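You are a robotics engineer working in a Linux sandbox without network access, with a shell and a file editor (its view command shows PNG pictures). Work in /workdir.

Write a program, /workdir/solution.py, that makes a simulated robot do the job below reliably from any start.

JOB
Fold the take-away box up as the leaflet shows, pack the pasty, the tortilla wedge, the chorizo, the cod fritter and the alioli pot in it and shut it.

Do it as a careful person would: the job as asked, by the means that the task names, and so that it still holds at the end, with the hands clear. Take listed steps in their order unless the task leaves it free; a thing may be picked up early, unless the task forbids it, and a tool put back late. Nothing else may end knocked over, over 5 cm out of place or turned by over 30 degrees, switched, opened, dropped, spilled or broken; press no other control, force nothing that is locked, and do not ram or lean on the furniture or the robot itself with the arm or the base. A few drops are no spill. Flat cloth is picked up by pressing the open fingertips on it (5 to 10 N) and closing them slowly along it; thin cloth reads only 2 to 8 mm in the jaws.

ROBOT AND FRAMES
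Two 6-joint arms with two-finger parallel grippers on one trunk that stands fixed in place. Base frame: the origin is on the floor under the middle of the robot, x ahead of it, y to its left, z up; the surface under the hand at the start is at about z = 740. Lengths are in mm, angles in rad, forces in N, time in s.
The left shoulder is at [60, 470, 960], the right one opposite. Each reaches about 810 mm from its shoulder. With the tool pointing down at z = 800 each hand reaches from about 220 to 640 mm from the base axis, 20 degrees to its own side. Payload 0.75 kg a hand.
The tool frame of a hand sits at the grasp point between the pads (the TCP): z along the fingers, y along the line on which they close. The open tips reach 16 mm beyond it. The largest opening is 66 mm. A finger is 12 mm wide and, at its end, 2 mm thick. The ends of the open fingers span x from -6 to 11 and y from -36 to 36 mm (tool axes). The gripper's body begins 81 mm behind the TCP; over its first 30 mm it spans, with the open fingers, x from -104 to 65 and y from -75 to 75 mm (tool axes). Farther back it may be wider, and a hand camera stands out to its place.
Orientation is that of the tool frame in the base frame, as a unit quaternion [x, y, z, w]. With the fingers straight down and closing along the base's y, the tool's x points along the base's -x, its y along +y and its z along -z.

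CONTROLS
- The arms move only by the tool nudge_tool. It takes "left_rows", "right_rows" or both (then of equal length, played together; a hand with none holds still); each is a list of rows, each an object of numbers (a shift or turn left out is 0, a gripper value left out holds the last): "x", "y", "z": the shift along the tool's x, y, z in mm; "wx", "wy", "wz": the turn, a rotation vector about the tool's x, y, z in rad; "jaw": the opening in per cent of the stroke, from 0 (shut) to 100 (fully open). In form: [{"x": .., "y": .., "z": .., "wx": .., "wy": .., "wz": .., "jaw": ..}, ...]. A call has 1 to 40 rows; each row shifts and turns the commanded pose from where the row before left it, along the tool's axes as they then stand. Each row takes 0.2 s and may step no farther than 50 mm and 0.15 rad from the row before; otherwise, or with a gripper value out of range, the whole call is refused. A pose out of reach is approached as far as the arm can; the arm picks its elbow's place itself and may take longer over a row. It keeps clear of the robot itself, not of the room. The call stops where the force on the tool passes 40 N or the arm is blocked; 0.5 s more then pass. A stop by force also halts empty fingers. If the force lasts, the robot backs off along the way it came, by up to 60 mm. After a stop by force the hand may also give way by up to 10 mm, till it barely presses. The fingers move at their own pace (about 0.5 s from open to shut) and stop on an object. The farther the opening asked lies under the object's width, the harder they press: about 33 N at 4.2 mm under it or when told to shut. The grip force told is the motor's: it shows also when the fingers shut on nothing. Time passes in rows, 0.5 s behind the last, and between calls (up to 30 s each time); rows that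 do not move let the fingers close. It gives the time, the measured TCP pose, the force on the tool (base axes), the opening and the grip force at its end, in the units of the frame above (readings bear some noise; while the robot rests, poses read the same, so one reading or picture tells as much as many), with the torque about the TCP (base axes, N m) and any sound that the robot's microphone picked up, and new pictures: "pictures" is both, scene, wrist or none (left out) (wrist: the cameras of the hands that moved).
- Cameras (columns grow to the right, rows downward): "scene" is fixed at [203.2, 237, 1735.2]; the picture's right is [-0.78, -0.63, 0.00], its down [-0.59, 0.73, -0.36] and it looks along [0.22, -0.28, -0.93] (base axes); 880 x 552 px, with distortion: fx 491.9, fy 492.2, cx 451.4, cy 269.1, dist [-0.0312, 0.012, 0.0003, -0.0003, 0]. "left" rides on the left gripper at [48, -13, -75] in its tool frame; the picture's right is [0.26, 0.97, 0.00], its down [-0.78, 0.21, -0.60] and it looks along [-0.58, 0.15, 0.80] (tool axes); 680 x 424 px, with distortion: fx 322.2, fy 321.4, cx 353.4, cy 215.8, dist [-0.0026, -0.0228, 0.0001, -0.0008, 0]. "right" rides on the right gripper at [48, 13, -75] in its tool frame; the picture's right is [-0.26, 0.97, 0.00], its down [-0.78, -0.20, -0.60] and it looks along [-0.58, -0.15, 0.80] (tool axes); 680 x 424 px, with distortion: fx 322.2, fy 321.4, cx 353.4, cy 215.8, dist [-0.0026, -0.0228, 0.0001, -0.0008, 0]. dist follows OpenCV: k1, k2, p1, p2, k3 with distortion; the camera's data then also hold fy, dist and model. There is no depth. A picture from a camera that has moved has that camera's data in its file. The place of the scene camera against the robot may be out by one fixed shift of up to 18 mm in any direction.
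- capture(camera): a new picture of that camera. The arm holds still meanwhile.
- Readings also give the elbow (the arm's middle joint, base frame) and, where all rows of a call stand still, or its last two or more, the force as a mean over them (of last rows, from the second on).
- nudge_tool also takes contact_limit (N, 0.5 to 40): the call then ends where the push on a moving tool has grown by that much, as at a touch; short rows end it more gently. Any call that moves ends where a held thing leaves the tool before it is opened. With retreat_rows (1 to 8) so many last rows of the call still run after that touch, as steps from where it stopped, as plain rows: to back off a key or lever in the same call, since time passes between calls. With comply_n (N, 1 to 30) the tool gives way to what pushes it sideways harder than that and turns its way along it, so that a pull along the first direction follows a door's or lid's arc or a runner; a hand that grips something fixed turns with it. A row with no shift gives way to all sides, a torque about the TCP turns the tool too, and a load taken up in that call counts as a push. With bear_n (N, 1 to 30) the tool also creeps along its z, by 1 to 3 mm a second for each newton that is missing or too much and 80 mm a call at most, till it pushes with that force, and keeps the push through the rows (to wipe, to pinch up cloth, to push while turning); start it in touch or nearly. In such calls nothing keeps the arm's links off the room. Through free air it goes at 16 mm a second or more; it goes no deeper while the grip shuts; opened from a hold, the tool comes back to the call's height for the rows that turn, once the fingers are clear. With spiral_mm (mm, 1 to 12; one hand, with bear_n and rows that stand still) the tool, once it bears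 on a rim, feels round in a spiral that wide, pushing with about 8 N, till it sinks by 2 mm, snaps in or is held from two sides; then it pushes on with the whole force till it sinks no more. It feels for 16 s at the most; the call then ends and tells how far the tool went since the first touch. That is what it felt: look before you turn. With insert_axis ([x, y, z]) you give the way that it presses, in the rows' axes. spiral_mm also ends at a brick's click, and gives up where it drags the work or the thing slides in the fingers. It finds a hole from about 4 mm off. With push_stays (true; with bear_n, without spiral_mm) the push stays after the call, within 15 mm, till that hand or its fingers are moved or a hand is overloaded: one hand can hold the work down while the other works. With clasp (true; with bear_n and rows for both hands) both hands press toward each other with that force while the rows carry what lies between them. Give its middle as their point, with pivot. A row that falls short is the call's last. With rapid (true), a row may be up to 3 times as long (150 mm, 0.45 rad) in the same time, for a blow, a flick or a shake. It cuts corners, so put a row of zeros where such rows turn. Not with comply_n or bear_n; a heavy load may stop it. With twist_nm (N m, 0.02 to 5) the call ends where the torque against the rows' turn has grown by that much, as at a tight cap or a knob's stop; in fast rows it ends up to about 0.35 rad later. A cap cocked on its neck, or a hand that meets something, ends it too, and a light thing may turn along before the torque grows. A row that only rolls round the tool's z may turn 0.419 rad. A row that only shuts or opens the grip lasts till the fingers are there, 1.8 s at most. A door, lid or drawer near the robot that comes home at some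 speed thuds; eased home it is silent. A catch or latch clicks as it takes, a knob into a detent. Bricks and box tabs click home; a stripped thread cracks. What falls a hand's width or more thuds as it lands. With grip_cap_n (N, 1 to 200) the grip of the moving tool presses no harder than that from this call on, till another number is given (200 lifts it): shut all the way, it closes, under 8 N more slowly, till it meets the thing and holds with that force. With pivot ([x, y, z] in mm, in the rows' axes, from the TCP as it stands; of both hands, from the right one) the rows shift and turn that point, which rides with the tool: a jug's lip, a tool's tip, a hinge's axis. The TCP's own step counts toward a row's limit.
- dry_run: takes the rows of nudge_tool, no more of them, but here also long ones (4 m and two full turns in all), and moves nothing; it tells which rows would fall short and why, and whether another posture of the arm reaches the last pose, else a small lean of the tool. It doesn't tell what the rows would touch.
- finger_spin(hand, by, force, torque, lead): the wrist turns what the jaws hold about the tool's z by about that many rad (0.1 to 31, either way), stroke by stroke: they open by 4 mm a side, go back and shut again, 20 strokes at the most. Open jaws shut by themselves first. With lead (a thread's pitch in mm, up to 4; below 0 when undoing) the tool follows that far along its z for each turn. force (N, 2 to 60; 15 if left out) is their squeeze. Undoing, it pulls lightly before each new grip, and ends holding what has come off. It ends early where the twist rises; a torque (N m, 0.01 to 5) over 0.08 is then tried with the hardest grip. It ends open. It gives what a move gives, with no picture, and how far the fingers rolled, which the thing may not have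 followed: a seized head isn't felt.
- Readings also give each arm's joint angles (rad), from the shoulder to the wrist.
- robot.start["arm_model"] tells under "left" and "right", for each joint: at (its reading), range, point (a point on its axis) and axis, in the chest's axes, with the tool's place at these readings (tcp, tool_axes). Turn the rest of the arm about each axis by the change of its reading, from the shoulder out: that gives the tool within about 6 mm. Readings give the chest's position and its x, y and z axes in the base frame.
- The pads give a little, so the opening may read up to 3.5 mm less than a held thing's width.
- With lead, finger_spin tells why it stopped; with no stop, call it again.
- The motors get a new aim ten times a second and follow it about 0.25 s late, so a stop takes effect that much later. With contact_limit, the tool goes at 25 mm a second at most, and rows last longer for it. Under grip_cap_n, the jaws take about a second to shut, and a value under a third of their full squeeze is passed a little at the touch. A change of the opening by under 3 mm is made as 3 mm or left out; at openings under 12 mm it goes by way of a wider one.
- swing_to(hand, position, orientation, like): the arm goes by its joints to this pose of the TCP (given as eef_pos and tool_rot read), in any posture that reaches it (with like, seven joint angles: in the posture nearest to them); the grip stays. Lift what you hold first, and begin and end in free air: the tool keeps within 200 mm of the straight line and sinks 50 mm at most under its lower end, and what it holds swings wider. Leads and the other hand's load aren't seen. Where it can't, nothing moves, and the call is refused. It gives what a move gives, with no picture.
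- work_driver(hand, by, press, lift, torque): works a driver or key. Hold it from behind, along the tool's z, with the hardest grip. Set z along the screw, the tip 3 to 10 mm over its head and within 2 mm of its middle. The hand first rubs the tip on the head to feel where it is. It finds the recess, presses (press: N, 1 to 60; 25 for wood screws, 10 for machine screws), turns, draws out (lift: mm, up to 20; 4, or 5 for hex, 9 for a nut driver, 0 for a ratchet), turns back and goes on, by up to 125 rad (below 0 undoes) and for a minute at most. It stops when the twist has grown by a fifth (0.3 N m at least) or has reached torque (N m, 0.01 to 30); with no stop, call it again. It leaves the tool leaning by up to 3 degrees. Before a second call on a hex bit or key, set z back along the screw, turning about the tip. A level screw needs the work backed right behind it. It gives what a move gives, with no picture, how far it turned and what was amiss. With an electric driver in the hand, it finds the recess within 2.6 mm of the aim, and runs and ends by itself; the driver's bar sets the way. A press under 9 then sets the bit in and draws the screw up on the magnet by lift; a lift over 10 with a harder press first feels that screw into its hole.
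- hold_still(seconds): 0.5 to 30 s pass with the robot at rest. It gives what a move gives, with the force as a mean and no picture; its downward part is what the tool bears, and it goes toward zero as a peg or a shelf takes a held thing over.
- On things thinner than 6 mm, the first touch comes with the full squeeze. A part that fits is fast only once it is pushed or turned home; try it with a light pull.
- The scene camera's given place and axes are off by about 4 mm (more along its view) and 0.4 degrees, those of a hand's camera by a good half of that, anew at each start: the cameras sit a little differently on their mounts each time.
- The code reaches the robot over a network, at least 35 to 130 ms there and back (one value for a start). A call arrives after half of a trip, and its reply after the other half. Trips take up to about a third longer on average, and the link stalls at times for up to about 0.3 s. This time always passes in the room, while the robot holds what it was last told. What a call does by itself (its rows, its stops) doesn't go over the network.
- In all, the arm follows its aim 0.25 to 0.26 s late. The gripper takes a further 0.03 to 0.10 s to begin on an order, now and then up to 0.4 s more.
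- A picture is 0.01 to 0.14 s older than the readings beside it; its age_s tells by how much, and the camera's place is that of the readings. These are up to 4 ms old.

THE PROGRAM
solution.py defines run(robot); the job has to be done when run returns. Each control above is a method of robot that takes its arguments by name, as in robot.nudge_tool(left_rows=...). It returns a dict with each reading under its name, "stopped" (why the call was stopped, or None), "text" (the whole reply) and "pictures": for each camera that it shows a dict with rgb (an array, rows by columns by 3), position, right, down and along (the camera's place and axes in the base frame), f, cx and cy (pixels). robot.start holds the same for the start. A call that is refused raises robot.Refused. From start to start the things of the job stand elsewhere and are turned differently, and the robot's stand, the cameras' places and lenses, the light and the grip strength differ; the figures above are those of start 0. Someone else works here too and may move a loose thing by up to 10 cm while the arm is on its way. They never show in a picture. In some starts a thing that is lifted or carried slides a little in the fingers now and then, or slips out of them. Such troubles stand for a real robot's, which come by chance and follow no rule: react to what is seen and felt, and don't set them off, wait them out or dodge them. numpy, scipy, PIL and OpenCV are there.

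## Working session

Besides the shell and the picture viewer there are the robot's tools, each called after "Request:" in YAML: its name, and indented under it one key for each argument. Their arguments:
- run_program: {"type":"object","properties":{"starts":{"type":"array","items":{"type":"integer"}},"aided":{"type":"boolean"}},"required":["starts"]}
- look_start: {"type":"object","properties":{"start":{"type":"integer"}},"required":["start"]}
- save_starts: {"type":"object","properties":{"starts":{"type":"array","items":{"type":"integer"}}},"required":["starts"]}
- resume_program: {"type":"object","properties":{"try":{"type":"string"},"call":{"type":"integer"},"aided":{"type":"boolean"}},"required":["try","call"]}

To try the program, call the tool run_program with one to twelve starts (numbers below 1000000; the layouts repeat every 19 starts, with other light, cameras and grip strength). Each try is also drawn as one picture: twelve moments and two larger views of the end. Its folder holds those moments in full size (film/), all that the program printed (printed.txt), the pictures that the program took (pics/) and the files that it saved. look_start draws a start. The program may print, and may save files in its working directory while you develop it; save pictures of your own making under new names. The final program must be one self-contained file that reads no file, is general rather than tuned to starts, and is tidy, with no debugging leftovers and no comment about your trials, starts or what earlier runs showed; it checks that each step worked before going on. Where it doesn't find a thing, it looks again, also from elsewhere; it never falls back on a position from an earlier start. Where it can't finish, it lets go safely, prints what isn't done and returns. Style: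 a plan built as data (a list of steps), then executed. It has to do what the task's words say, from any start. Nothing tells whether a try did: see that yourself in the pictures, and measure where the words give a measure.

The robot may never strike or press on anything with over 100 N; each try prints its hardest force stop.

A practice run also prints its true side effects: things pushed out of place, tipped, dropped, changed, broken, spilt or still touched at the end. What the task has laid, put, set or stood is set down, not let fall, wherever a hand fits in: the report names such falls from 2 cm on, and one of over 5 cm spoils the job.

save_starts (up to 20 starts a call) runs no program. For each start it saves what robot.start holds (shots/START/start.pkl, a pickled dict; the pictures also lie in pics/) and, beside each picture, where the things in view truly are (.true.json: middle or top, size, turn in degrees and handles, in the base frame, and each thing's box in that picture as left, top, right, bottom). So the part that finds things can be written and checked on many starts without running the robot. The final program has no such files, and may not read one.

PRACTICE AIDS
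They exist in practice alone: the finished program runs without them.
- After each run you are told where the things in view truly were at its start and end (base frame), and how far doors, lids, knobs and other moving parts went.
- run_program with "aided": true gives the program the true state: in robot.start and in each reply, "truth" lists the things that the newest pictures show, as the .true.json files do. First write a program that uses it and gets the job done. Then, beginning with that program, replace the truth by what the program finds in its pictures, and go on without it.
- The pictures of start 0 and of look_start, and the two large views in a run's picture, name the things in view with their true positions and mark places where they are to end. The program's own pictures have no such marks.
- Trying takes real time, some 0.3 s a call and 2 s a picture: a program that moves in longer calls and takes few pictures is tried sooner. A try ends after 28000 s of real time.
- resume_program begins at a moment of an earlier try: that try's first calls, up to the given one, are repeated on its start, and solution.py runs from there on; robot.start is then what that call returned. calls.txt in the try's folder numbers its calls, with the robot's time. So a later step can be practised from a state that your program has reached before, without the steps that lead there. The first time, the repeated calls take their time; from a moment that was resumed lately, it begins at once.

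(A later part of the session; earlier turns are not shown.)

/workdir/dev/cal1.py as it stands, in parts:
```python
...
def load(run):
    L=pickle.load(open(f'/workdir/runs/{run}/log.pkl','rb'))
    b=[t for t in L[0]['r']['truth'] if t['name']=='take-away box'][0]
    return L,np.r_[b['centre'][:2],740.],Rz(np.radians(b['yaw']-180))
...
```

View /workdir/runs/078_start5/film.png

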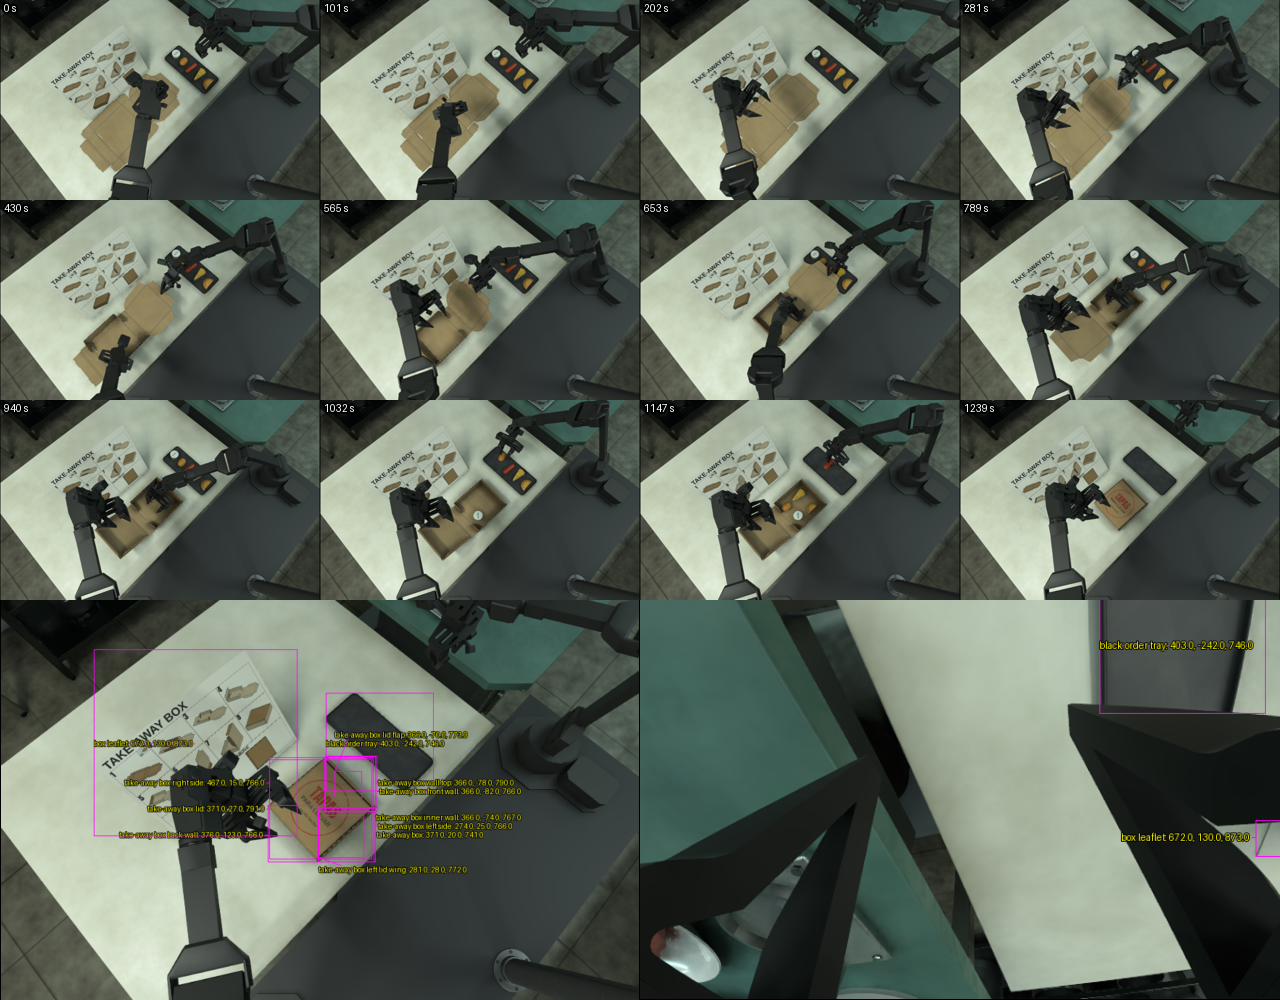

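```bash
cd /workdir; cp solution.py dev/old/sol078.py; sed -n '/== crease the front/,$p' runs/078_start5/log.txt | cut -c1-200 | grep -v "^blob\|^pot score" | sed 's/back=[-0-9]*([-0-9]*) //; s/box \[/[/' | head -150
```

```text
== crease the front wall #142 t=465 real=710
  look #145 400/0 [398.3 297.9] -0.1 d [-0.7 -1.1] -0.1 lid=27(26) flap=2(8) ns=80(79) nfe=93 nbe=94(88) fs=77 ffe=84 fbe=85(82)
  rolled #146 [390, 299, 781] y0 t24 flap=7 lid=27 fbe=82 fs=76 nbe=88 ffe=83 | gap 1.8 F [ 5  6 -6] gf 33 err [-1  0  0]
  around #148 [392, 298, 781] y-1 t24 flap=7 ffe=83 nfe=88 lid=27 | gap 66.0 F [1 3 4] gf 1 err [ 1  7 -2]
  shut #149 [392, 298, 780] y-1 t24 flap=7 liner=13 rim=12 front=9 ffe=83 nfe=88 lid=26 | gap 2.0 F [ 0 -1  4] gf 33 err [ 0  1 -3]
  laid #151 [404, 293, 742] y-360 t0 flap=7 liner=14 rim=31 front=22 ffe=83 nfe=88 lid=27 | gap 2.0 F [-7  4  4] gf 33 err [ 0 -3 -3]
  (38, 74, 14, 12, 0) #153 [404, 291, 742] y-359 t0 flap=6 liner=12 rim=82 front=31 nfe=88 ffe=83 lid=54 ns=79 fs=76 | gap 1.8 F [-5  6  3] gf 33 err [-1 -2 -4]
  (14, 118, 14, 8, 3) #154 [404, 292, 741] y-359 t0 flap=6 liner=11 front=10 rim=124 nfe=88 ffe=87 lid=54 ns=79 fs=76 | gap 1.8 F [-6  5  6] gf 33 err [-1 -5 -3]
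  (30, 104, 10, 10, 0) #156 [404, 292, 742] y-360 t0 flap=6 liner=5 front=25 rim=114 nfe=90 ffe=90 lid=54 ns=78 fs=76 | gap 1.8 F [ 7  1 -5] gf 33 err [-1 -3 -3]
  (66, 76, 5, 10, 0) #157 [403, 292, 743] y-359 t1 flap=6 liner=3 rim=96 front=48 nfe=88 ffe=84 lid=54 ns=78 fs=76 | gap 1.8 F [-4  9  4] gf 33 err [-1  7 -6]
  (34, 70, 5, 0, 0) #158 [403, 299, 743] y0 t1 flap=7 liner=2 rim=79 front=28 ffe=83 nfe=88 lid=50 | gap 1.8 F [ 7 -2 -4] gf 33 err [ 0  3 -2]
  free #159 [402, 301, 742] y-360 t0 flap=8 rim=71 front=21 ffe=83 nfe=88 lid=48 | gap 29.8 F [ 1  0 -6] gf 0 err [ 0  1 -1]
scan front 16 -49;scan rim 72 0;  look #161 353/11 [400.8 300.3] 0.1 d [-1.2 -1.7] 0.1 front=18 rim=72 liner=4 lid=50(47) flap=2(8) ns=79(78) nfe=93 nbe=95(88) fs=76(76) ffe=84 fbe=86(81)
== roll the front wall over the ears #161 t=509 real=787
  A #163 [402, 299, 741] y0 t0 flap=8 rim=68 front=77 ffe=91 nfe=89 lid=52 fs=76 ns=78 | gap 66.0 F [-1  4 -5] gf 0 err [ 1  0 -1]
  (80, 8, 52, 66.0, 2, 7) #164 [401, 299, 742] y-360 t0 flap=8 rim=66 front=76 ffe=89 nfe=88 lid=52 fs=76 ns=78 | gap 66.0 F [-5  2  4] gf 1 err [ 0  0 -3]
  (80, 8, 52, 42, 2, 6) #165 [401, 299, 742] y-360 t0 flap=8 rim=65 front=78 ffe=91 nfe=89 lid=52 fs=76 ns=78 | gap 42.6 F [-4  1  4] gf 1 err [ 0 -1 -3]
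  (77, 8, 10, 42, 7, 2) #166 [401, 299, 741] y-360 t0 flap=8 rim=93 liner=5 front=88 ffe=113 nfe=110 lid=52 fs=92 ns=91 | gap 42.6 F [-2  0  4] gf 2 err [ 0 -4  1]
  (90, 8, 10, 42, 7, 12) #167 [401, 299, 742] y-360 t0 flap=8 rim=89 liner=4 front=91 ffe=111 nfe=111 lid=52 fs=90 ns=90 | gap 43.0 F [-1  5  0] gf 2 err [ 0 -3  0]
  (90, 8, 40, 50, 2, 12) #168 [402, 298, 742] y-360 t0 flap=8 rim=71 front=91 ffe=93 nfe=96 lid=52 fs=88 ns=87 | gap 49.5 F [-5  3  3] gf 2 err [-1 -2 -2]
  (90, 9, 10, 48, 5, 10) #169 [402, 298, 742] y-360 t0 flap=8 liner=7 rim=89 front=91 ffe=93 nfe=96 lid=52 fs=89 ns=90 | gap 49.4 F [-1  3 -2] gf 1 err [ 0 -4 -2]
  (58, 34, 2, 12, 8) #170 [402, 298, 741] y-360 t0 flap=8 liner=20 rim=99 front=91 ffe=92 nfe=94 fs=90 lid=52 ns=91 | gap 44.5 F [-4  5  8] gf 1 err [ 0 -2 -3]
  (62, 25, -4, 16, 7) #171 [402, 298, 741] y-360 t0 liner=34 flap=8 rim=99 front=91 ffe=92 nfe=92 fs=90 lid=52 ns=91 | gap 41.7 F [-1  4  8] gf 6 err [-2 -2 -5]
  (68, 18, -7, 16, 6) #172 [402, 298, 741] y-360 t0 liner=47 flap=8 front=91 rim=99 ffe=91 nfe=92 lid=52 fs=90 ns=91 | gap 35.5 F [-5  4  8] gf 3 err [-2 -1 -5]
   STOP #173 stopped in row 4 (left hand): the held thing left the tool; the commanded pose is now the measured one
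  (73, 12, -7, 14, 6) #177 [400, 299, 741] y-360 t0 liner=56 flap=8 front=90 rim=97 ffe=90 nfe=90 lid=48 fs=90 ns=90 | gap 31.3 F [-4  5  4] gf 3 err [-4 -1 -6]
  (74, 4, -7, 12, 6) #178 [401, 297, 741] y0 t0 liner=60 flap=7 front=89 rim=97 ffe=90 nfe=90 lid=50 fs=90 ns=90 | gap 28.9 F [-9  6 16] gf 0 err [-2 -1  0]
   STOP #179 stopped in row 4 (left hand): the held thing left the tool; the commanded pose is now the measured one
  (82, 4, -7, 2, 4) #183 [403, 299, 742] y0 t0 liner=80 flap=8 front=90 rim=84 ffe=90 nfe=90 lid=51 fs=89 ns=89 | gap 22.9 F [3 2 5] gf 8 err [ 0 -1  1]
   STOP #184 stopped in row 4 (left hand): the held thing left the tool; the commanded pose is now the measured one
   HEARD click, click
  (93, 4, -7, 0, 3) #188 [403, 301, 741] y0 t0 liner=98 front=90 flap=9 rim=82 ffe=90 nfe=90 lid=48 fs=89 ns=89 | gap 11.4 F [-6  5  5] gf 2 err [1 1 1]
  E #189 [404, 300, 742] y0 t0 liner=99 front=90 flap=9 rim=82 ffe=90 nfe=90 lid=49 fs=89 ns=89 | gap 9.0 F [-5  4  4] gf 32 err [1 0 1]
  out #190 [402, 302, 741] y0 t0 flap=9 rim=82 liner=97 front=89 ffe=90 nfe=90 lid=47 fs=89 ns=89 | gap 30.0 F [ 0  0 -7] gf 0 err [1 0 0]
scan front 88 -5;  look #192 358/10 [401.7 300.6] -0.5 d [-0.3 -1.4] -0.5 front=90 rim=80 liner=100 lid=49(47) flap=3(8) ns=88(89) nfe=93 nbe=95(88) fs=89(89) ffe=84 fbe=87(81)
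== click the tabs into their slots #192 t=566 real=908
scan front 88 -4;  look #197 358/9 [401.6 301.1] -0.6 d [-0.4 -0.9] -0.6 front=89 rim=83 liner=97 lid=47(46) flap=2(8) ns=88(89) nfe=90 nbe=95(88) fs=90(89) ffe=90 fbe=87(81)
== fold up the back wall #197 t=581 real=938
  look #200 366/6 [393.9 142.8] 0.1 d [-0.1 -1.2] 0.1 front=88 rim=82 liner=97 lid=44(44) flap=2(10) ns=88 nfe=90 nbe=95(88) fs=91(89) ffe=90 fbe=87(81)
  pinned #203 [393, 142, 741] y-360 t0 flap=10 back=6 nbe=88 fbe=81 fs=89 ns=89 liner=97 lid=44 rim=82 | gap 65.7 F [-4  4 28] gf 0 err [-1  0  0]
TROUBLE the right hand can't reach [ 396.  -10. 1004.]
scan back 0 174;scan lid 16 249;  look #215 330/16 [392.2 148.7] 0.5 d [-0.8 -0.3] 0.5 front=88 rim=81(82) liner=97 lid=14(16) flap=2(1) ns=88(89) nfe=90 nbe=95(88) fs=89(89) ffe=90 fbe=88
  raised #223 [393, 151, 741] y-359 t0 flap=7 nbe=150 fbe=81 lid=32 ns=92 fs=89 | gap 65.9 F [ 1  1 -6] gf 0 err [-11  16   0]
  back #224 [393, 151, 741] y-359 t0 flap=7 nbe=150 fbe=81 lid=11 ns=92 fs=89 | gap 65.8 F [1 0 4] gf 0 err [ 0 -1  1]
  top #225 [393, 151, 741] y-359 t0 flap=7 nbe=150 fbe=81 lid=57 ns=92 fs=89 | gap 65.9 F [-6 -5  0] gf 0 err [ 1 -1  1]
  held #227 [393, 151, 741] y-359 t0 flap=8 nbe=150 fbe=81 lid=27 ns=92 fs=89 | gap 1.8 F [-5 -1  3] gf 33 err [ 0 -1  0]
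  look #230 343/12 [392.6 149.3] 0.7 d [-0.4 -1.7] -0.3 front=89 rim=81 liner=97 lid=26(27) flap=7(8) ns=91(92) nfe=90 nbe=95(88) fs=91 ffe=90 fbe=88(81)
  pinned #233 [395, 150, 741] y-359 t0 flap=8 nbe=88 ns=92 fs=89 fbe=81 liner=96 lid=26 | gap 65.7 F [ 0  1 26] gf 0 err [2 1 0]
  top #234 [395, 150, 741] y-359 t0 flap=-3 back=47 nbe=88 fbe=86 ns=92 fs=89 liner=96 lid=38 rim=83 | gap 1.8 F [-10 -14  -8] gf 33 err [ 2 -2 -4]
  down #236 [395, 150, 741] y-359 t0 back=27 nbe=88 ns=92 fbe=82 fs=89 liner=96 lid=30 rim=83 | gap 1.8 F [8 5 0] gf 33 err [ 1 -1  1]
  free #237 [395, 150, 741] y-359 t0 back=15 nbe=88 ns=92 fbe=82 fs=89 flap=2 liner=96 rim=83 front=90 | gap 65.5 F [ 1  0 -5] gf 0 err [1 0 3]
scan back 16 -15;scan lid 16 13;  look #241 386/14 [394.7 148.7] 0.5 d [-0.3 -0.3] -0.5 front=89 rim=80(83) liner=97 lid=17(19) flap=0(2) ns=91(92) nfe=85 nbe=95(88) fs=90(89) ffe=88 fbe=8
== turn the box toward the food #241 t=708 real=1169
  shut #245 [396, 149, 741] y-359 t0 fs=89 fbe=82 back=15 liner=96 rim=83 front=90 nbe=88 | gap 1.8 F [0 1 4] gf 33 err [ 0  2 -3]
  free #250 [394, 32, 741] y-180 t0 fs=89 fbe=82 back=15 rim=83 liner=96 front=90 nbe=88 ns=92 | gap 39.8 F [ 1  0 -5] gf 0 err [-1 -3  0]
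scan lid 16 -563;  look #252 515/0 [393.9  31. ] -180.0 d [-0.1 -1. ] 0.0 front=89 rim=80 liner=97 lid=19(19) flap=-1(2) ns=92 nfe=82 nbe=95(88) fs=89(89) ffe=85 fbe=88(82)
== fold the near wing #252 t=745 real=1235
  look #257 441/0 [394.1  30.7] -179.9 d [ 0.1 -1.3] 0.1 front=90(90) rim=80(83) liner=97(96) lid=19(19) flap=-2 ns=92(92) nfe=80 nbe=95(88) fs=89(89) ffe=84 fbe=87(82)
ease 1.0 Grip(panel='near wing', spot=(np.float64(-122.04716196264202), np.float64(-300.78370599535145)), bearing=75, inner=1) 132
  shut #260 [394, 32, 741] y-180 t0 fs=89 back=15 ns=92 nbe=88 fbe=82 liner=96 front=90 rim=83 | gap 2.0 F [-4  1  3] gf 33 err [-1 -1 -4]
  over #261 [394, 32, 741] y-180 t0 nw=128 flap=-10 fs=89 back=17 ns=92 lid=16 nbe=88 fbe=82 liner=96 | gap 2.0 F [13 -2 -6] gf 33 err [ 1  0 -2]
  free #263 [394, 32, 741] y-180 t0 fs=89 back=17 ns=92 nbe=88 fbe=82 nw=73 liner=96 front=90 | gap 29.8 F [ 1  0 -6] gf 0 err [ 2  1 -1]
scan nw 72 0;  look #265 454/0 [393.8  30.7] -179.8 d [-0.2 -1.3] 0.2 front=90(90) rim=79(83) liner=97(96) lid=16(16) flap=-5 ns=92(92) nfe=78 nbe=95(88) nw=73 fs=89(89) ffe=84 fbe=87(82)
== press the crease of the near wing #265 t=789 real=1321
   STOP #267 stopped in row 28 (left hand): the held thing left the tool; the commanded pose is now the measured one
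  nipped #271 [393, 33, 741] y-179 t0 nw=161 fs=89 ns=92 back=17 nbe=88 fbe=82 lid=16 liner=96 | gap 10.4 F [15  0 -8] gf 4 err [5 1 1]
  free #273 [393, 33, 741] y-179 t0 fs=89 ns=92 back=15 nbe=88 fbe=82 liner=96 front=90 rim=83 | gap 59.5 F [-9 -2  4] gf 0 err [1 2 0]
scan nw 96 0;  look #275 461/0 [392.7  31.7] -179.1 d [-0.3 -1.3] -0.1 front=89(90) rim=79(83) liner=97(96) lid=17(17) flap=-8 ns=92(92) nfe=77 nbe=95(88) nw=97 fs=89(89) ffe=84 fbe=87(82)
== fold the far wing #275 t=820 real=1385
  look #277 466/0 [392.9  31.8] -179.3 d [-0.1 -1.2] -0.3 front=90(90) rim=79(83) liner=97(96) lid=17(17) flap=-8 ns=92(92) nfe=77 nbe=95(88) nw=96 fs=90(89) ffe=84 fbe=87(82)
ease -0.0 Grip(panel='far wing', spot=(np.float64(122.04716196264202), np.float64(-300.78370599535145)), bearing=105, inner=-1) 132
  shut #281 [393, 33, 741] y-179 t0 fs=89 ns=92 back=15 nbe=88 fbe=82 liner=96 front=90 rim=83 | gap 1.8 F [-4 -1  4] gf 33 err [-3  0 -1]
  over #282 [393, 33, 741] y-179 t0 fw=129 flap=-6 fs=89 ns=92 back=13 lid=19 nbe=88 fbe=82 liner=96 | gap 2.0 F [-5 -3  1] gf 34 err [ 0 -2  1]
  free #284 [393, 33, 741] y-179 t0 fs=89 ns=92 back=14 nbe=88 fbe=82 fw=73 liner=96 front=90 | gap 29.8 F [ 0 -1 -6] gf 0 err [1 0 0]
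scan fw 72 0;  look #287 461/1 [393.   31.7] -179.4 d [-0.  -1.3] -0.4 front=89(90) rim=79(83) liner=97(96) lid=17(18) flap=-10 ns=92(92) nfe=77 nbe=94(88) nw=97 fs=89(89) ffe=83 fbe=87(82
== press the crease of the far wing #287 t=862 real=1474
   STOP #290 stopped in row 28 (left hand): the held thing left the tool; the commanded pose is now the measured one
  nipped #294 [394, 33, 741] y-180 t0 fw=162 fs=89 lid=19 ns=92 back=14 nbe=88 fbe=82 liner=96 | gap 10.4 F [-3  0 -8] gf 4 err [-5 -3 -1]
  free #296 [394, 33, 741] y-180 t0 fs=89 ns=92 back=15 nbe=88 fbe=82 liner=96 front=90 rim=83 | gap 59.1 F [ 0 -1 -7] gf 0 err [ 0  0 -1]
scan fw 96 0;  look #299 440/0 [393.6  31.9] 180.0 d [-0.4 -1.1] -0.0 front=89(90) rim=79(83) liner=97(96) lid=18(17) flap=-9 ns=92(92) nfe=77 nbe=95(88) nw=96 fs=89(89) ffe=83 fbe=87(82) 
== fold the flap #299 t=903 real=1552
  look #301 432/0 [393.5  31.6] -180.0 d [-0.5 -1.4] 0.0 front=89(90) rim=79(83) liner=97(96) lid=18(17) flap=-9 ns=92(92) nfe=76 nbe=95(88) nw=96 fs=89(89) ffe=83 fbe=87(82) fw=95
ease 1.0 Grip(panel='flap', spot=(np.float64(-7.86646329649038), np.float64(-360.8870697219241)), bearing=110, inner=-1) 138
  shut #305 [394, 33, 741] y-180 t0 flap=-7 fs=89 ns=92 back=14 nbe=88 fbe=82 liner=96 front=90 rim=83 | gap 2.0 F [-5  1  2] gf 33 err [-1 -1 -1]
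  over #306 [394, 33, 741] y-180 t0 flap=136 lid=23 fs=89 ns=92 back=10 nbe=88 fbe=82 nw=95 fw=96 | gap 1.8 F [-4  6  4] gf 34 err [-1  1  0]
  free #308 [394, 33, 741] y-180 t0 flap=77 fs=89 ns=92 back=11 nbe=88 fbe=82 liner=96 front=90 rim=83 | gap 29.8 F [ 1  0 -5] gf 0 err [ 0 -2  1]
scan flap 80 -2;  look #310 578/0 [393.9  31.5] 180.0 d [-0.1 -1.5] -0.0 front=90(90) rim=79(83) liner=97(96) lid=19(20) flap=77 ns=92(92) nfe=76 nbe=95(88) nw=97 fs=89(89) ffe=83 fbe=86(8
== draw the box near #310 t=940 real=1617
  look #315 624/1 [382.6  23.5] 178.9 d [-0.4 -1.5] -0.1 front=90 rim=79 liner=97 lid=19(19) flap=77(77) ns=92 nfe=77 nbe=95(88) nw=96(95) fs=89(89) ffe=83 fbe=86(82) fw=95(96)
== pack the alioli pot #315 t=954 real=1633
  food alioli pot [ 524. -245.] 90 d [-1. -1.] 1 z 759
Style(flip=0, lean=18, turns=(-90, -40)) 0.8200000000000001
  food alioli pot [ 525. -245.] 90 d [-0. -1.] 1 z 759
  down #323 [383, 25, 741] y-181 t0 front=90 flap=77 rim=83 liner=96 fw=96 lid=19 nw=95 ns=92 | gap 65.5 F [-3 -2  5] gf 0 err [-2 -2 -2]
  shut #324 [383, 25, 741] y-181 t0 front=90 flap=77 rim=83 liner=96 fw=96 lid=19 nw=95 ns=92 | gap 43.7 F [-3 -2  2] gf 2 err [-1 -1 -2]
  lifted #325 [383, 25, 741] y-181 t0 flap=77 rim=83 front=90 liner=96 fw=96 lid=19 nw=95 ns=92 | gap 43.0 F [ 1  1 -6] gf 4 err [0 0 0]
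  look #327 644/0 [382.6  23.3] 178.8 d [-0.4 -1.7] -0.2 front=89(90) rim=79(83) liner=97(96) back=11 lid=19(19) flap=78(77) ns=92(92) nfe=77 nbe=95 nw=97(95) fs=89 ffe=84 fbe=86 fw=94(96)
  over #328 [383, 25, 741] y-181 t0 fbe=82 fs=89 back=12 nbe=88 rim=83 liner=96 ns=92 front=90 fw=96 | gap 43.0 F [ -6 -11   0] gf 4 err [-1  0 -1]
  set #330 [382, 25, 748] y-181 t4 fbe=82 fs=89 back=12 nbe=88 liner=96 ns=91 rim=83 front=90 fw=96 | gap 42.9 F [-3 -9  8] gf 4 err [ 4 -2  2]
  free #331 [372, 26, 741] y-182 t0 fbe=82 fs=89 back=13 nbe=88 rim=83 ns=91 liner=96 front=89 fw=96 | gap 54.9 F [ 1  2 -6] gf 0 err [-2  2  1]
  food alioli pot [337.6  76.2] 90 d [-0.4  0.2] -46 z 758
== pack the cod fritter #332 t=998 real=1688
Style(flip=0, lean=25, turns=(0, 0)) 0.16684933070687102
  down #340 [372, 26, 741] y-182 t0 front=89 rim=83 liner=96 flap=77 fw=96 lid=18 nw=95 ns=91 | gap 55.9 F [-2 -2  4] gf 0 err [ 1 -2 -1]
  shut #341 [372, 26, 741] y-182 t0 front=89 rim=83 liner=96 flap=77 fw=96 lid=18 nw=95 ns=91 | gap 32.2 F [-3 -1  3] gf 4 err [ 2 -2 -1]
  lifted #342 [372, 26, 741] y-182 t0 rim=83 front=89 liner=96 flap=77 fw=96 lid=18 nw=95 ns=91 | gap 32.2 F [ 4  2 -5] gf 5 err [ 3 -1  1]
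  look #344 667/2 [371.6  25.7] 178.1 d [-0.4 -0.3] 0.1 front=88(89) rim=78(83) liner=97(96) back=13 lid=18(18) flap=78(77) ns=93(91) nfe=77 nbe=95 nw=97(95) fs=88 ffe=83 fbe=86 fw=95(96)
  over #345 [372, 26, 741] y-182 t0 nbe=88 ns=91 back=13 fbe=82 rim=83 liner=96 fs=89 front=89 nw=95 | gap 32.2 F [ -9 -12   0] gf 4 err [-1  1  0]
  set #347 [372, 26, 741] y-182 t0 nbe=88 ns=91 back=13 fbe=82 liner=96 fs=89 rim=83 front=89 nw=95 | gap 32.2 F [3 4 2] gf 5 err [0 3 1]
  free #348 [372, 26, 741] y-182 t0 nbe=88 ns=91 back=13 fbe=82 rim=83 liner=96 fs=89 front=89 nw=95 | gap 44.2 F [ 2  2 -5] gf 0 err [-1  2  1]
== pack the pasty #349 t=1045 real=1738
Style(flip=0, lean=0, turns=(0, 0)) 1.0
  down #357 [372, 26, 741] y-182 t0 front=89 rim=83 liner=96 flap=77 fw=96 lid=18 nw=95 fs=89 | gap 54.0 F [1 1 4] gf 0 err [ 0  0 -1]
  shut #358 [372, 26, 741] y-182 t0 front=89 rim=83 liner=96 flap=77 fw=96 lid=18 nw=95 fs=89 | gap 37.8 F [0 1 2] gf 4 err [-1 -1 -2]
  lifted #359 [372, 26, 741] y-182 t0 rim=83 front=89 liner=96 flap=77 fw=96 lid=18 nw=95 fs=89 | gap 37.8 F [ 0  0 -6] gf 5 err [ 0  0 -1]
  look #361 607/0 [371.6  25.3] 178.1 d [-0.4 -0.7] 0.1 front=89(89) rim=78(83) liner=97(96) back=13 lid=18(18) flap=78(77) ns=92 nfe=77 nbe=95 nw=97(95) fs=88(89) ffe=83 fbe=86 fw=95(96)
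  over #362 [372, 26, 741] y-182 t0 rim=83 fs=89 liner=96 front=89 fbe=82 ns=91 back=13 nbe=88 flap=77 | gap 37.8 F [ -5 -10   1] gf 4 err [ 2  0 -1]
  set #364 [372, 26, 741] y-182 t0 fs=89 liner=96 front=89 rim=83 fbe=82 ns=91 back=13 nbe=88 flap=77 | gap 37.8 F [-2 -4  4] gf 4 err [ 0 -1 -2]
  free #365 [372, 26, 741] y-182 t0 rim=83 fs=89 liner=96 front=89 fbe=82 ns=91 back=13 nbe=88 flap=77 | gap 49.8 F [ 1  2 -5] gf 0 err [1 2 1]
== pack the tortilla wedge #366 t=1084 real=1784
Style(flip=0, lean=10, turns=(0, 0)) 0.9
  down #373 [372, 26, 741] y-182 t0 front=89 rim=83 liner=96 flap=77 fw=96 lid=18 nw=95 fs=89 | gap 54.9 F [1 0 5] gf 0 err [0 1 0]
  shut #374 [372, 26, 741] y-182 t0 front=89 rim=83 liner=96 flap=77 fw=96 lid=18 nw=95 fs=89 | gap 31.2 F [-1  0  2] gf 4 err [-1  1 -1]
  lifted #375 [372, 26, 741] y-182 t0 rim=83 front=89 liner=96 flap=77 fw=96 lid=18 nw=95 fs=89 | gap 31.2 F [ 1  0 -6] gf 4 err [0 2 0]
  look #377 616/0 [371.6  24.9] 178.1 d [-0.4 -1.1] 0.1 front=89(89) rim=78(83) liner=97(96) back=12 lid=18(18) flap=78(77) ns=92 nfe=78 nbe=95 nw=97(95) fs=89(89) ffe=83 fbe=86 fw=95(96)
  over #378 [372, 26, 741] y-182 t0 rim=83 ns=91 liner=96 front=89 nbe=88 fs=89 back=13 fbe=82 flap=77 | gap 31.2 F [ -8 -10   0] gf 4 err [2 1 1]
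  set #380 [372, 26, 741] y-182 t0 ns=91 liner=96 front=89 rim=83 nbe=88 fs=89 back=13 fbe=82 flap=77 | gap 31.2 F [1 0 3] gf 4 err [ 0  1 -1]
  free #381 [372, 26, 741] y-182 t0 rim=83 ns=91 liner=96 front=89 nbe=88 fs=89 back=13 fbe=82 flap=77 | gap 43.2 F [ 1  1 -4] gf 0 err [1 3 3]
== pack the chorizo #382 t=1123 real=1834
Style(flip=0, lean=10, turns=(0, 0)) 0.9
  down #389 [372, 26, 741] y-182 t0 front=89 rim=83 liner=96 flap=77 fw=96 lid=18 nw=95 ns=91 | gap 42.0 F [1 2 3] gf 0 err [1 2 1]
  shut #390 [372, 26, 741] y-182 t0 front=89 rim=83 liner=96 flap=77 fw=96 lid=18 nw=95 ns=91 | gap 26.3 F [-1  0  5] gf 4 err [0 2 0]
  lifted #391 [372, 26, 741] y-182 t0 rim=83 front=89 liner=96 flap=77 fw=96 lid=18 nw=95 ns=91 | gap 26.3 F [ 0  1 -6] gf 5 err [1 3 1]
  look #393 638/0 [371.5  25.2] 178.1 d [-0.5 -0.8] 0.1 front=89(89) rim=78(83) liner=97(96) back=13 lid=18(18) flap=78(77) ns=92(91) nfe=78 nbe=95 nw=97(95) fs=89 ffe=83 fbe=86 fw=95(96)
  over #394 [372, 26, 741] y-182 t0 ns=91 rim=83 fs=89 liner=96 front=89 nbe=88 fbe=82 back=13 flap=77 | gap 26.3 F [ -8 -11   0] gf 4 err [0 2 0]
  set #396 [372, 26, 741] y-182 t0 fs=89 ns=91 liner=96 front=89 rim=83 nbe=88 fbe=82 back=13 flap=77 | gap 26.3 F [-4 -7  7] gf 4 err [0 1 0]
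  free #397 [372, 26, 741] y-182 t0 rim=83 ns=91 fs=89 liner=96 front=89 nbe=88 fbe=82 back=13 flap=77 | gap 38.2 F [ 2  4 -5] gf 0 err [1 3 3]
== shut the box #398 t=1160 real=1876
  stop #401 [372, 26, 741] y-182 t0 front=89 rim=83 liner=96 ns=91 fs=89 flap=77 nbe=88 fbe=82 | gap 0.0 F [-4 -4  4] gf 25 err [0 0 0]
  under #403 [372, 26, 741] y-182 t0 front=89 rim=83 liner=96 flap=77 lid=18 nw=95 fw=96 ns=91 fs=89 | gap 29.8 F [ 6  1 -7] gf 0 err [-1 -1  0]
  (np.float64(12.521425634218293), np.float64(17.73613880656687), 175, 10, 0, 0, 0) #404 [372, 26, 741] y-182 t0 front=89 rim=83 liner=96 flap=77 lid=18 nw=95 fw=96 ns=91 fs=89 | gap 29.8 F [ 5  2
  (33, 38, 150, 10, 1, 0, 1) #405 [372, 26, 741] y-182 t0 front=90 rim=83 liner=96 lid=44 flap=77 nw=95 fw=96 ns=91 fs=89 | gap 29.8 F [ 0  2 -6] gf 0 err [-2  0 -2]
  (45, 42, 80, 14, 2, 0, 3) #406 [372, 26, 741] y-182 t0 front=90 rim=83 liner=96 lid=51 back=39 nw=95 nbe=88 fbe=84 fw=96 | gap 65.9 F [-4  3  5] gf 0 err [-1  0 -2]
  (68, 42, 45, 30, 3, 0, 5) #407 [372, 26, 741] y-182 t0 front=90 rim=83 liner=96 back=61 lid=54 nbe=89 fbe=87 nw=95 fw=96 | gap 65.9 F [-1  3 -4] gf 1 err [-1  3 -3]
  (91, 33, 45, 32, 5, 0, 4) #408 [372, 26, 741] y-182 t0 front=90 rim=83 liner=96 back=82 nbe=89 fbe=89 lid=51 nw=95 fw=96 | gap 66.0 F [-5  4  6] gf 0 err [-1  2 -4]
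  (91, 40, 45, 37, 6, 0, 3) #409 [372, 26, 741] y-182 t0 front=90 rim=83 liner=96 back=86 nbe=89 fbe=89 lid=51 nw=95 fw=96 | gap 65.9 F [ 1  3 -4] gf 0 err [-1  1 -3]
  (91, 52, 45, 45, 6, 0, 2) #410 [372, 26, 741] y-182 t0 front=90 rim=83 liner=96 back=90 nbe=90 fbe=90 lid=55 flap=77 nw=95 | gap 66.0 F [ 0  1 -3] gf 0 err [-1  0 -1]
  (91, 66, 45, 54, 6, 0, 1) #411 [372, 26, 741] y-182 t0 front=90 rim=83 liner=96 back=90 flap=77 nbe=90 fbe=90 lid=69 nw=95 | gap 66.0 F [ 1  2 -2] gf 0 err [-1  1 -1]
  astride #412 [372, 26, 741] y-182 t0 front=90 rim=83 liner=96 back=90 flap=77 nbe=90 fbe=90 lid=69 nw=95 | gap 58.2 F [ 2 -2  3] gf 1 err [-1  2 -3]
  (66, 76, 0, 10, 0, 0) #416 [372, 26, 741] y-182 t0 back=90 flap=77 nbe=90 fbe=90 rim=83 lid=70 liner=96 front=90 nw=95 | gap 64.1 F [ 9 13 -1] gf 0 err [ 2 -1  1]
```

```bash
cd /workdir; cat > lg.sh <<'E'
#!/bin/bash
# lg.sh RUN FROM [LINES] [WIDTH]
sed -n "/== .*$2/,\$p" runs/$1/log.txt | grep -v "^blob\|^pot score" | sed 's/box \[/[/; s/y-36[0-9]/y0/; s/np.float64//g' | head -${3:-20} | cut -c1-${4:-170}
E
chmod +x lg.sh; ./lg.sh 078_start0 "crease the front" 9; ./lg.sh 078_start1 "crease the front" 6;  ./lg.sh 078_start16 "lay the blank" 24; ./lg.sh 078_start1 "take hold" 14; ./lg.sh 078_start0 "lay the blank" 7;  grep -h misfit runs/078_start*/log.txt
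```

```text
== crease the front wall #167 t=515 real=752
  look #170 352/0 [397.5 299.4] -0.1 d [ 2.5 -3.6] -0.1 back=-0(0) lid=26(26) flap=6(8) ns=79(79) nfe=91 nbe=93(88) fs=78(78) ffe=84 fbe=89(84)
  rolled #171 [389, 300, 780] y-1 t24 flap=8 lid=26 fbe=84 fs=78 nbe=88 ffe=84 | gap 1.7 F [ 6  5 -5] gf 33 err [ 1 -1  0]
  around #173 [390, 299, 780] y-1 t23 flap=8 ffe=84 nfe=88 lid=27 | gap 65.8 F [2 4 4] gf 0 err [1 4 1]
  shut #174 [391, 298, 780] y-1 t23 flap=7 nfe=88 ffe=84 lid=27 | gap 0.0 F [1 1 3] gf 25 err [1 0 0]
TROUBLE the left hand has no hold on the liner
scan front 0 0;scan rim 0 -110;  look #182 394/0 [403.5 298.2] -0.6 d [ 2.5 -3.8] -0.6 front=3 rim=-5 back=-0(0) lid=26(26) flap=5(8) ns=79(79) nfe=91 nbe=92(88) fs=78(78
  rolled #183 [390, 301, 780] y-1 t24 flap=8 lid=26 fbe=84 fs=78 ffe=84 nbe=88 | gap 1.7 F [ 5  6 -4] gf 33 err [ 1 -2  0]
  around #185 [390, 300, 779] y-1 t23 flap=8 ffe=84 nfe=88 lid=26 | gap 66.1 F [2 5 6] gf 0 err [1 6 1]
== crease the front wall #167 t=532 real=797
  look #170 397/0 [398.  297.1] 0.0 d [-7.   1.1] 0.0 back=1(0) lid=26(27) flap=7(7) ns=77(77) nfe=88 nbe=87(85) fs=77 ffe=86 fbe=87(84)
  rolled #171 [397, 296, 781] y-1 t24 flap=7 lid=27 fbe=84 fs=78 nbe=85 ffe=84 | gap 1.7 F [ 6  4 -5] gf 33 err [ 0 -1  1]
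  around #173 [399, 294, 780] y-1 t24 flap=7 ffe=84 nfe=88 lid=27 | gap 66.0 F [2 5 4] gf 1 err [1 7 1]
  shut #174 [386, 293, 778] y-359 t22 flap=7 ffe=84 nfe=88 lid=28 | gap 0.0 F [2 1 3] gf 25 err [ 0  1 -1]
TROUBLE the left hand has no hold on the liner
== lay the blank ready #57 t=195 real=213
  look #59 403/0 [418.1 217.9] -10.1 d [-0.9  3.9] 0.9 
  look #66 421/1 [401.5 312.3] -10.1 d [-2.5  4.3] 0.9 
TROUBLE the blank has not come along
  look #78 411/0 [401.5 312.4] -10.1 d [-2.5  4.4] 0.9 
  look #80 412/0 [401.5 312.4] -10.1 d [-2.5  4.4] 0.9 
  look #87 421/0 [396.3 332.3] -8.5 d [-1.7  4.3] 0.5 
== take hold of the flap #87 t=252 real=292
  raised #95 [399, 330, 741] y-9 t0 flap=4 lid=27 | gap 66.0 F [ -3 -12   0] gf 0 err [ 2 -1 -2]
  back #96 [399, 330, 741] y-9 t0 lid=6 | gap 66.0 F [0 1 2] gf 0 err [ 2 -2 -2]
  top #97 [399, 330, 741] y-9 t0 flap=2 lid=57 | gap 66.0 F [ -6 -10   0] gf 0 err [ 3  0 -1]
  held #99 [399, 330, 741] y-9 t0 flap=7 lid=26 | gap 2.0 F [0 1 2] gf 24 err [ 1 -1 -2]
  look #102 380/0 [396.6 334.6] -8.2 d [-3.4  4.6] 0.8 back=-1(-0) lid=27(26) flap=8(8)
== fold up the near side #102 t=303 real=385
  look #105 409/0 [423.6 321.4] 0.1 d [-2.4  4.4] 0.1 back=-1(-0) lid=28(26) flap=7(8)
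  rolled #106 [442, 314, 803] y0 t26 flap=7 lid=27 | gap 2.0 F [-11  -5   1] gf 23 err [ 1  0 -2]
  around #109 [442, 314, 803] y0 t26 flap=7 lid=27 | gap 66.0 F [ 1 -1  4] gf 0 err [0 1 2]
  shut #110 [450, 313, 802] y-1 t26 flap=7 ns=14 lid=27 | gap 5.2 F [ 0 -2  3] gf 23 err [0 2 1]
TROUBLE the left hand has no hold on the near side
scan ns 0 0;  look #119 401/0 [426.6 319.5] -0.6 d [-2.4  4.5] 0.4 back=-1(0) lid=28(26) flap=6(8) ns=0(-0)
  rolled #120 [445, 314, 803] y0 t26 flap=6 lid=27 | gap 2.0 F [-10  -6   1] gf 23 err [ 2  0 -1]
  around #123 [445, 314, 803] y0 t26 flap=6 lid=27 | gap 66.0 F [ 0 -2  3] gf 0 err [-1  0  2]
  shut #124 [453, 313, 802] y-2 t26 flap=6 ns=14 lid=27 | gap 5.5 F [ 2 -2  2] gf 23 err [-1  0  1]
TROUBLE the left hand has no hold on the near side
== take hold of the flap #67 t=229 real=251
  raised #75 [412, 336, 741] y-359 t0  | gap 66.0 F [ 1  1 -5] gf 0 err [-21  17  -2]
  back #76 [412, 336, 741] y-359 t0  | gap 66.0 F [2 1 3] gf 0 err [ 1 -2 -1]
  top #77 [412, 336, 741] y-359 t0  | gap 66.0 F [-8 -8 -1] gf 0 err [-2 -1  1]
  held #79 [412, 336, 741] y-359 t0  | gap 0.0 F [0 1 3] gf 26 err [-1 -2 -2]
TROUBLE the right hand has no hold on the flap
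  look #92 356/2 [404.4 336.5] 1.3 d [-7.6  1.5] 0.3 
  raised #99 [413, 338, 741] y-359 t0 flap=3 lid=28 | gap 66.0 F [ 1 -7 -2] gf 1 err [0 1 1]
  back #100 [413, 338, 741] y-359 t0 lid=7 | gap 66.0 F [2 1 3] gf 0 err [ 0 -3  0]
  top #101 [413, 338, 741] y-359 t0 flap=2 lid=57 | gap 66.0 F [ -9 -10  -1] gf 1 err [ 3 -2  1]
  held #103 [413, 338, 741] y-359 t0 flap=8 lid=26 | gap 2.0 F [2 1 2] gf 33 err [ 0 -2  0]
  look #106 330/1 [406.3 339.8] 1.4 d [-7.7  1.8] 0.4 back=-1(-0) lid=27(26) flap=8(9)
== fold up the near side #106 t=342 real=442
  look #109 332/0 [423.6 320.5] 0.1 d [-7.4  1.5] 0.1 back=-0(0) lid=27(26) flap=8(8)
== lay the blank ready #62 t=219 real=235
  look #64 415/0 [461.1 225.7] -0.3 d [ 3.1 -3.3] -0.3 
  look #71 430/0 [399.8 313.5] 3.6 d [ 2.8 -2.5] -0.4 
TROUBLE the blank has not come along
  look #83 416/0 [399.4 313.2] 3.7 d [ 2.4 -2.8] -0.3 
  look #85 423/0 [399.5 313.2] 3.6 d [ 2.5 -2.8] -0.4 
  look #92 377/0 [386.  330.9] 4.6 d [ 3.  -3.1] -0.4 
   misfit 0.80 [  4.  -6.  -3. -15.   5. -28.] [ 1.  -1.6 -2.1  0.7  0.5 -1.6]
   misfit 0.78 [-7. -1.  7. 23. -0. 44.] [ 4.4 -4.4  2.6  1.8  2.4  3. ]
   misfit 0.68 [-2.  6.  2. 11. 40. -3.] [ 2.2  1.1  3.7  1.7 -1.5 -4.5]
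   misfit 0.64 [ 16.   3.  -6. -39. -18. -31.] [-8.9  1.1 -0.1 -2.7 -0.5  6.4]
   misfit 0.58 [-3.  3. -7. 32. 37.  5.] [ 1.8  1.6 -0.2  1.   1.2  0.7]
   misfit 0.64 [ 14.   3.   2. -17.  10. -25.] [ 7.5  1.8  1.9  3.7  0.3 -1.6]
   misfit 0.71 [-3. -2. -7.  8. 27. -8.] [ 1.5 -0.5 -1.7 -1.2  1.   3.4]
   misfit 0.82 [-13.  -5.   3.  45.  -5.  13.] [-0.8 -2.7  0.8 -1.3 -0.4  0.9]
```

```bash
cd /workdir; grep -n "first" -B3 -A10 dev/old/*.py dev/fold_old.py dev/e9.py dev/e8.py 2>/dev/null | grep -n "liner\|LINER\|first" | cut -c1-220 | head -30; ls dev/old
```

```text
4:dev/old/ctl.py:37:        first, last = 0, len(next(iter(paths.values())))
5:dev/old/ctl.py:38:        while first < last:
7:dev/old/ctl.py:40:            while first < last and len(marks) < 37:
8:dev/old/ctl.py:41:                commands = {arm: arm.plan(*path[first][:3]) for arm, path in paths.items()}
12:dev/old/ctl.py:45:                    rows[arm] += [arm.row(q, paths[arm][first][3]) for q in np.linspace(arm.command, command, count + 1)[1:]]
13:dev/old/ctl.py:46:                marks += [first] * count
14:dev/old/ctl.py:47:                first += 1
27:dev/old/ctl.py:60:            first = marks[min(int(row[1]), len(marks)) - 1 if row else 0]
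42:dev/old/ctl.py:135:        firsts, lasts = drawn(start), drawn(goal)
43:dev/old/ctl.py:136:        routes = [[]] + [[q] for q in firsts + lasts] + [[a, b] for a in firsts for b in lasts]
44:dev/old/ctl.py:137:        routes += [[a, (a + b) / 2 - vec(0, lift, 0, 0, 0, 0), b] for a in firsts for b in lasts for lift in (0.25, 0.5)]
59:dev/old/fold.py:4:    """Values that run from each mark to the next in even steps, without the first."""
74:dev/old/fold.py:171:    first = 11, 13, 11, 0, 0, roll - 2
75:dev/old/fold.py:172:    rig.travel(left, at(*first, back=75, gap=OPEN), rolled(box, -96.5, roll))
76:dev/old/fold.py:173:    rig.line(left, [at(*first)], step=15); say('around')
77:dev/old/fold.py:174:    rig.line(left, [at(*first, gap=0)] * 4, grip_cap_n=200, pictures='both'); say('shut')
79:dev/old/fold.py:176:    rig.line(left, sweep(first, (15, 14, 12, 10, 0, roll - 2), 2))
94:dev/old/sol078.py:291:        first, last = 0, len(next(iter(paths.values())))
95:dev/old/sol078.py:292:        while first < last:
97:dev/old/sol078.py:294:            while first < last and len(marks) < 37:
98:dev/old/sol078.py:295:                commands = {arm: arm.plan(*path[first][:3]) for arm, path in paths.items()}
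102:dev/old/sol078.py:299:                    rows[arm] += [arm.row(q, paths[arm][first][3]) for q in np.linspace(arm.command, command, count + 1)[1:]]
103:dev/old/sol078.py:300:                marks += [first] * count
104:dev/old/sol078.py:301:                first += 1
117:dev/old/sol078.py:314:            first = marks[min(int(row[1]), len(marks)) - 1 if row else 0]
132:dev/old/sol078.py:390:        firsts, lasts = drawn(start), drawn(goal)
133:dev/old/sol078.py:391:        routes = [[]] + [[q] for q in firsts + lasts] + [[a, b] for a in firsts for b in lasts]
134:dev/old/sol078.py:392:        routes += [[a, (a + b) / 2 - vec(0, lift, 0, 0, 0, 0), b] for a in firsts for b in lasts for lift in (0.25, 0.5)]
149:dev/old/sol078.py:860:    arm, first = bench.arms[side], side == "left"
150:dev/old/sol078.py:861:    if not first:
close.py
ctl.py
dbg.py
fold.py
lid.py
sol078.py
```

```bash
cd /workdir; cat > dev/moves.py <<'E'
"""python3 moves.py RUN.. : when did things other than the box move"""
import pickle,sys,numpy as np
for run in sys.argv[1:]:
    L=pickle.load(open(f'/workdir/runs/{run}/log.pkl','rb')); M=pickle.load(open(f'/workdir/runs/{run}/marks.pkl','rb')); M={pickle.loads(v)['n']:k for k,v in M.items()}; last={}; out=[]
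    for n,(name,k,r) in enumerate(L,1):
        for t in r.get('truth',[]):
            if t['name'].startswith('take-away'): continue
            c=np.array(t['centre']); o=last.get(t['name'])
            st=M[max(m for m in M if m<n)]
            if o is not None and np.linalg.norm(c-o[0])>3 and t['name'] not in st: out.append(f"{t['name']} #{o[1]}-{n} ({st[:18]}) {np.round(c-o[0]).astype(int)}")
            last[t['name']]=(c,n)
    print(run,*out[:12],sep='\n   ')
E
python3 dev/moves.py 078_start0 078_start1 078_start16 078_start5; cat dev/lg.py; python3 - <<'E'
import pickle,numpy as np
from scipy.spatial.transform import Rotation as Ro
L=pickle.load(open('/workdir/runs/078_start1/log.pkl','rb'))
for n in list(range(71,76))+list(range(96,100)):
    name,k,r=L[n-1]; R=Ro.from_quat(r['right_tool_rot']).as_matrix(); p=np.array(r['right_eef_pos'])+R@[4.2,-32.6,16]
    print(n,name,{a:len(b) for a,b in k.items() if 'rows' in a},np.round(p,1),r['right_wrist_force'],[t['centre'] for t in r.get('truth',[]) if t['name']=='take-away box'])
E
```

```text
078_start0
078_start1
078_start16
078_start5
   pasty #222-223 (fold up the back w) [2 6 0]
   chorizo #222-223 (fold up the back w) [2 7 0]
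   cod fritter #222-223 (fold up the back w) [2 8 0]
   alioli pot #222-223 (fold up the back w) [2 9 0]
   black order tray #222-223 (fold up the back w) [2 7 0]
   pasty #224-225 (fold up the back w) [1 9 0]
   tortilla wedge #224-225 (fold up the back w) [1 8 0]
   chorizo #224-225 (fold up the back w) [2 6 0]
   cod fritter #224-225 (fold up the back w) [1 4 0]
   black order tray #224-226 (fold up the back w) [1 6 0]
   pasty #420-421 (shut the box) [-1 -3  0]
   tortilla wedge #420-421 (shut the box) [-1 -4  0]
exec(open('/workdir/dev/arm.py').read())
import pickle,sys
np.set_printoptions(precision=1,suppress=True,linewidth=200)
run=sys.argv[1]; side=sys.argv[4] if len(sys.argv)>4 else 'left'; s=int(run.split('start')[1])
L=pickle.load(open(f'/workdir/runs/{run}/log.pkl','rb')); st=pickle.load(open(f'/workdir/shots/{s%19}/start.pkl','rb'))
a=Arm(side,st); E=pickle.load(open('/workdir/dev/errs.pkl','rb'))
if s in E: a.errors=E[s][side]
for i in range(int(sys.argv[2]),int(sys.argv[3])+1):
    n,k,r=L[i-1]
    if side+'_eef_pos' not in r: continue
    a.read(r); g=a.gap; b=[t for t in r.get('truth',[]) if t['name']=='take-away box']
    print(i,a.point(fingertip(1,g)),a.point(fingertip(-1,g)),'F',a.force,'g',g,r[side+'_gripper_force'], len(k.get(side+'_rows',[])),b and b[0]['centre'][:2],'STOP' if r['stopped'] else '')
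71 nudge_tool {'left_rows': 7} [ 379.4 -453.7  959.4] [1.3, 1.4, 0.8] [[411.0, 333.0, 741.0]]
72 nudge_tool {'right_rows': 31} [392.6 -63.  822.7] [-6.3, -7.8, 1.4] [[411.0, 333.0, 741.0]]
73 nudge_tool {'right_rows': 5} [392.1 -64.8 748.7] [2.0, 1.0, 2.4] [[411.0, 333.0, 741.0]]
74 nudge_tool {'right_rows': 7} [393.8 -63.  741.4] [0.2, 0.8, 21.8] [[411.0, 333.0, 741.0]]
75 nudge_tool {'right_rows': 25} [374.6  -5.  851.2] [1.2, 1.4, -5.3] [[412.0, 336.0, 741.0]]
96 nudge_tool {'right_rows': 24} [397.8 -60.8 822.7] [-8.1, -7.7, 0.6] [[412.0, 335.0, 741.0]]
97 nudge_tool {'right_rows': 5} [395.8 -62.4 749.5] [1.2, 0.2, 2.7] [[412.0, 335.0, 741.0]]
98 nudge_tool {'right_rows': 7} [398.5 -60.1 741.4] [-0.1, 0.2, 18.6] [[412.0, 335.0, 741.0]]
99 nudge_tool {'right_rows': 25} [397.9 -19.2 854.2] [1.4, -7.3, -2.3] [[413.0, 338.0, 741.0]]
```

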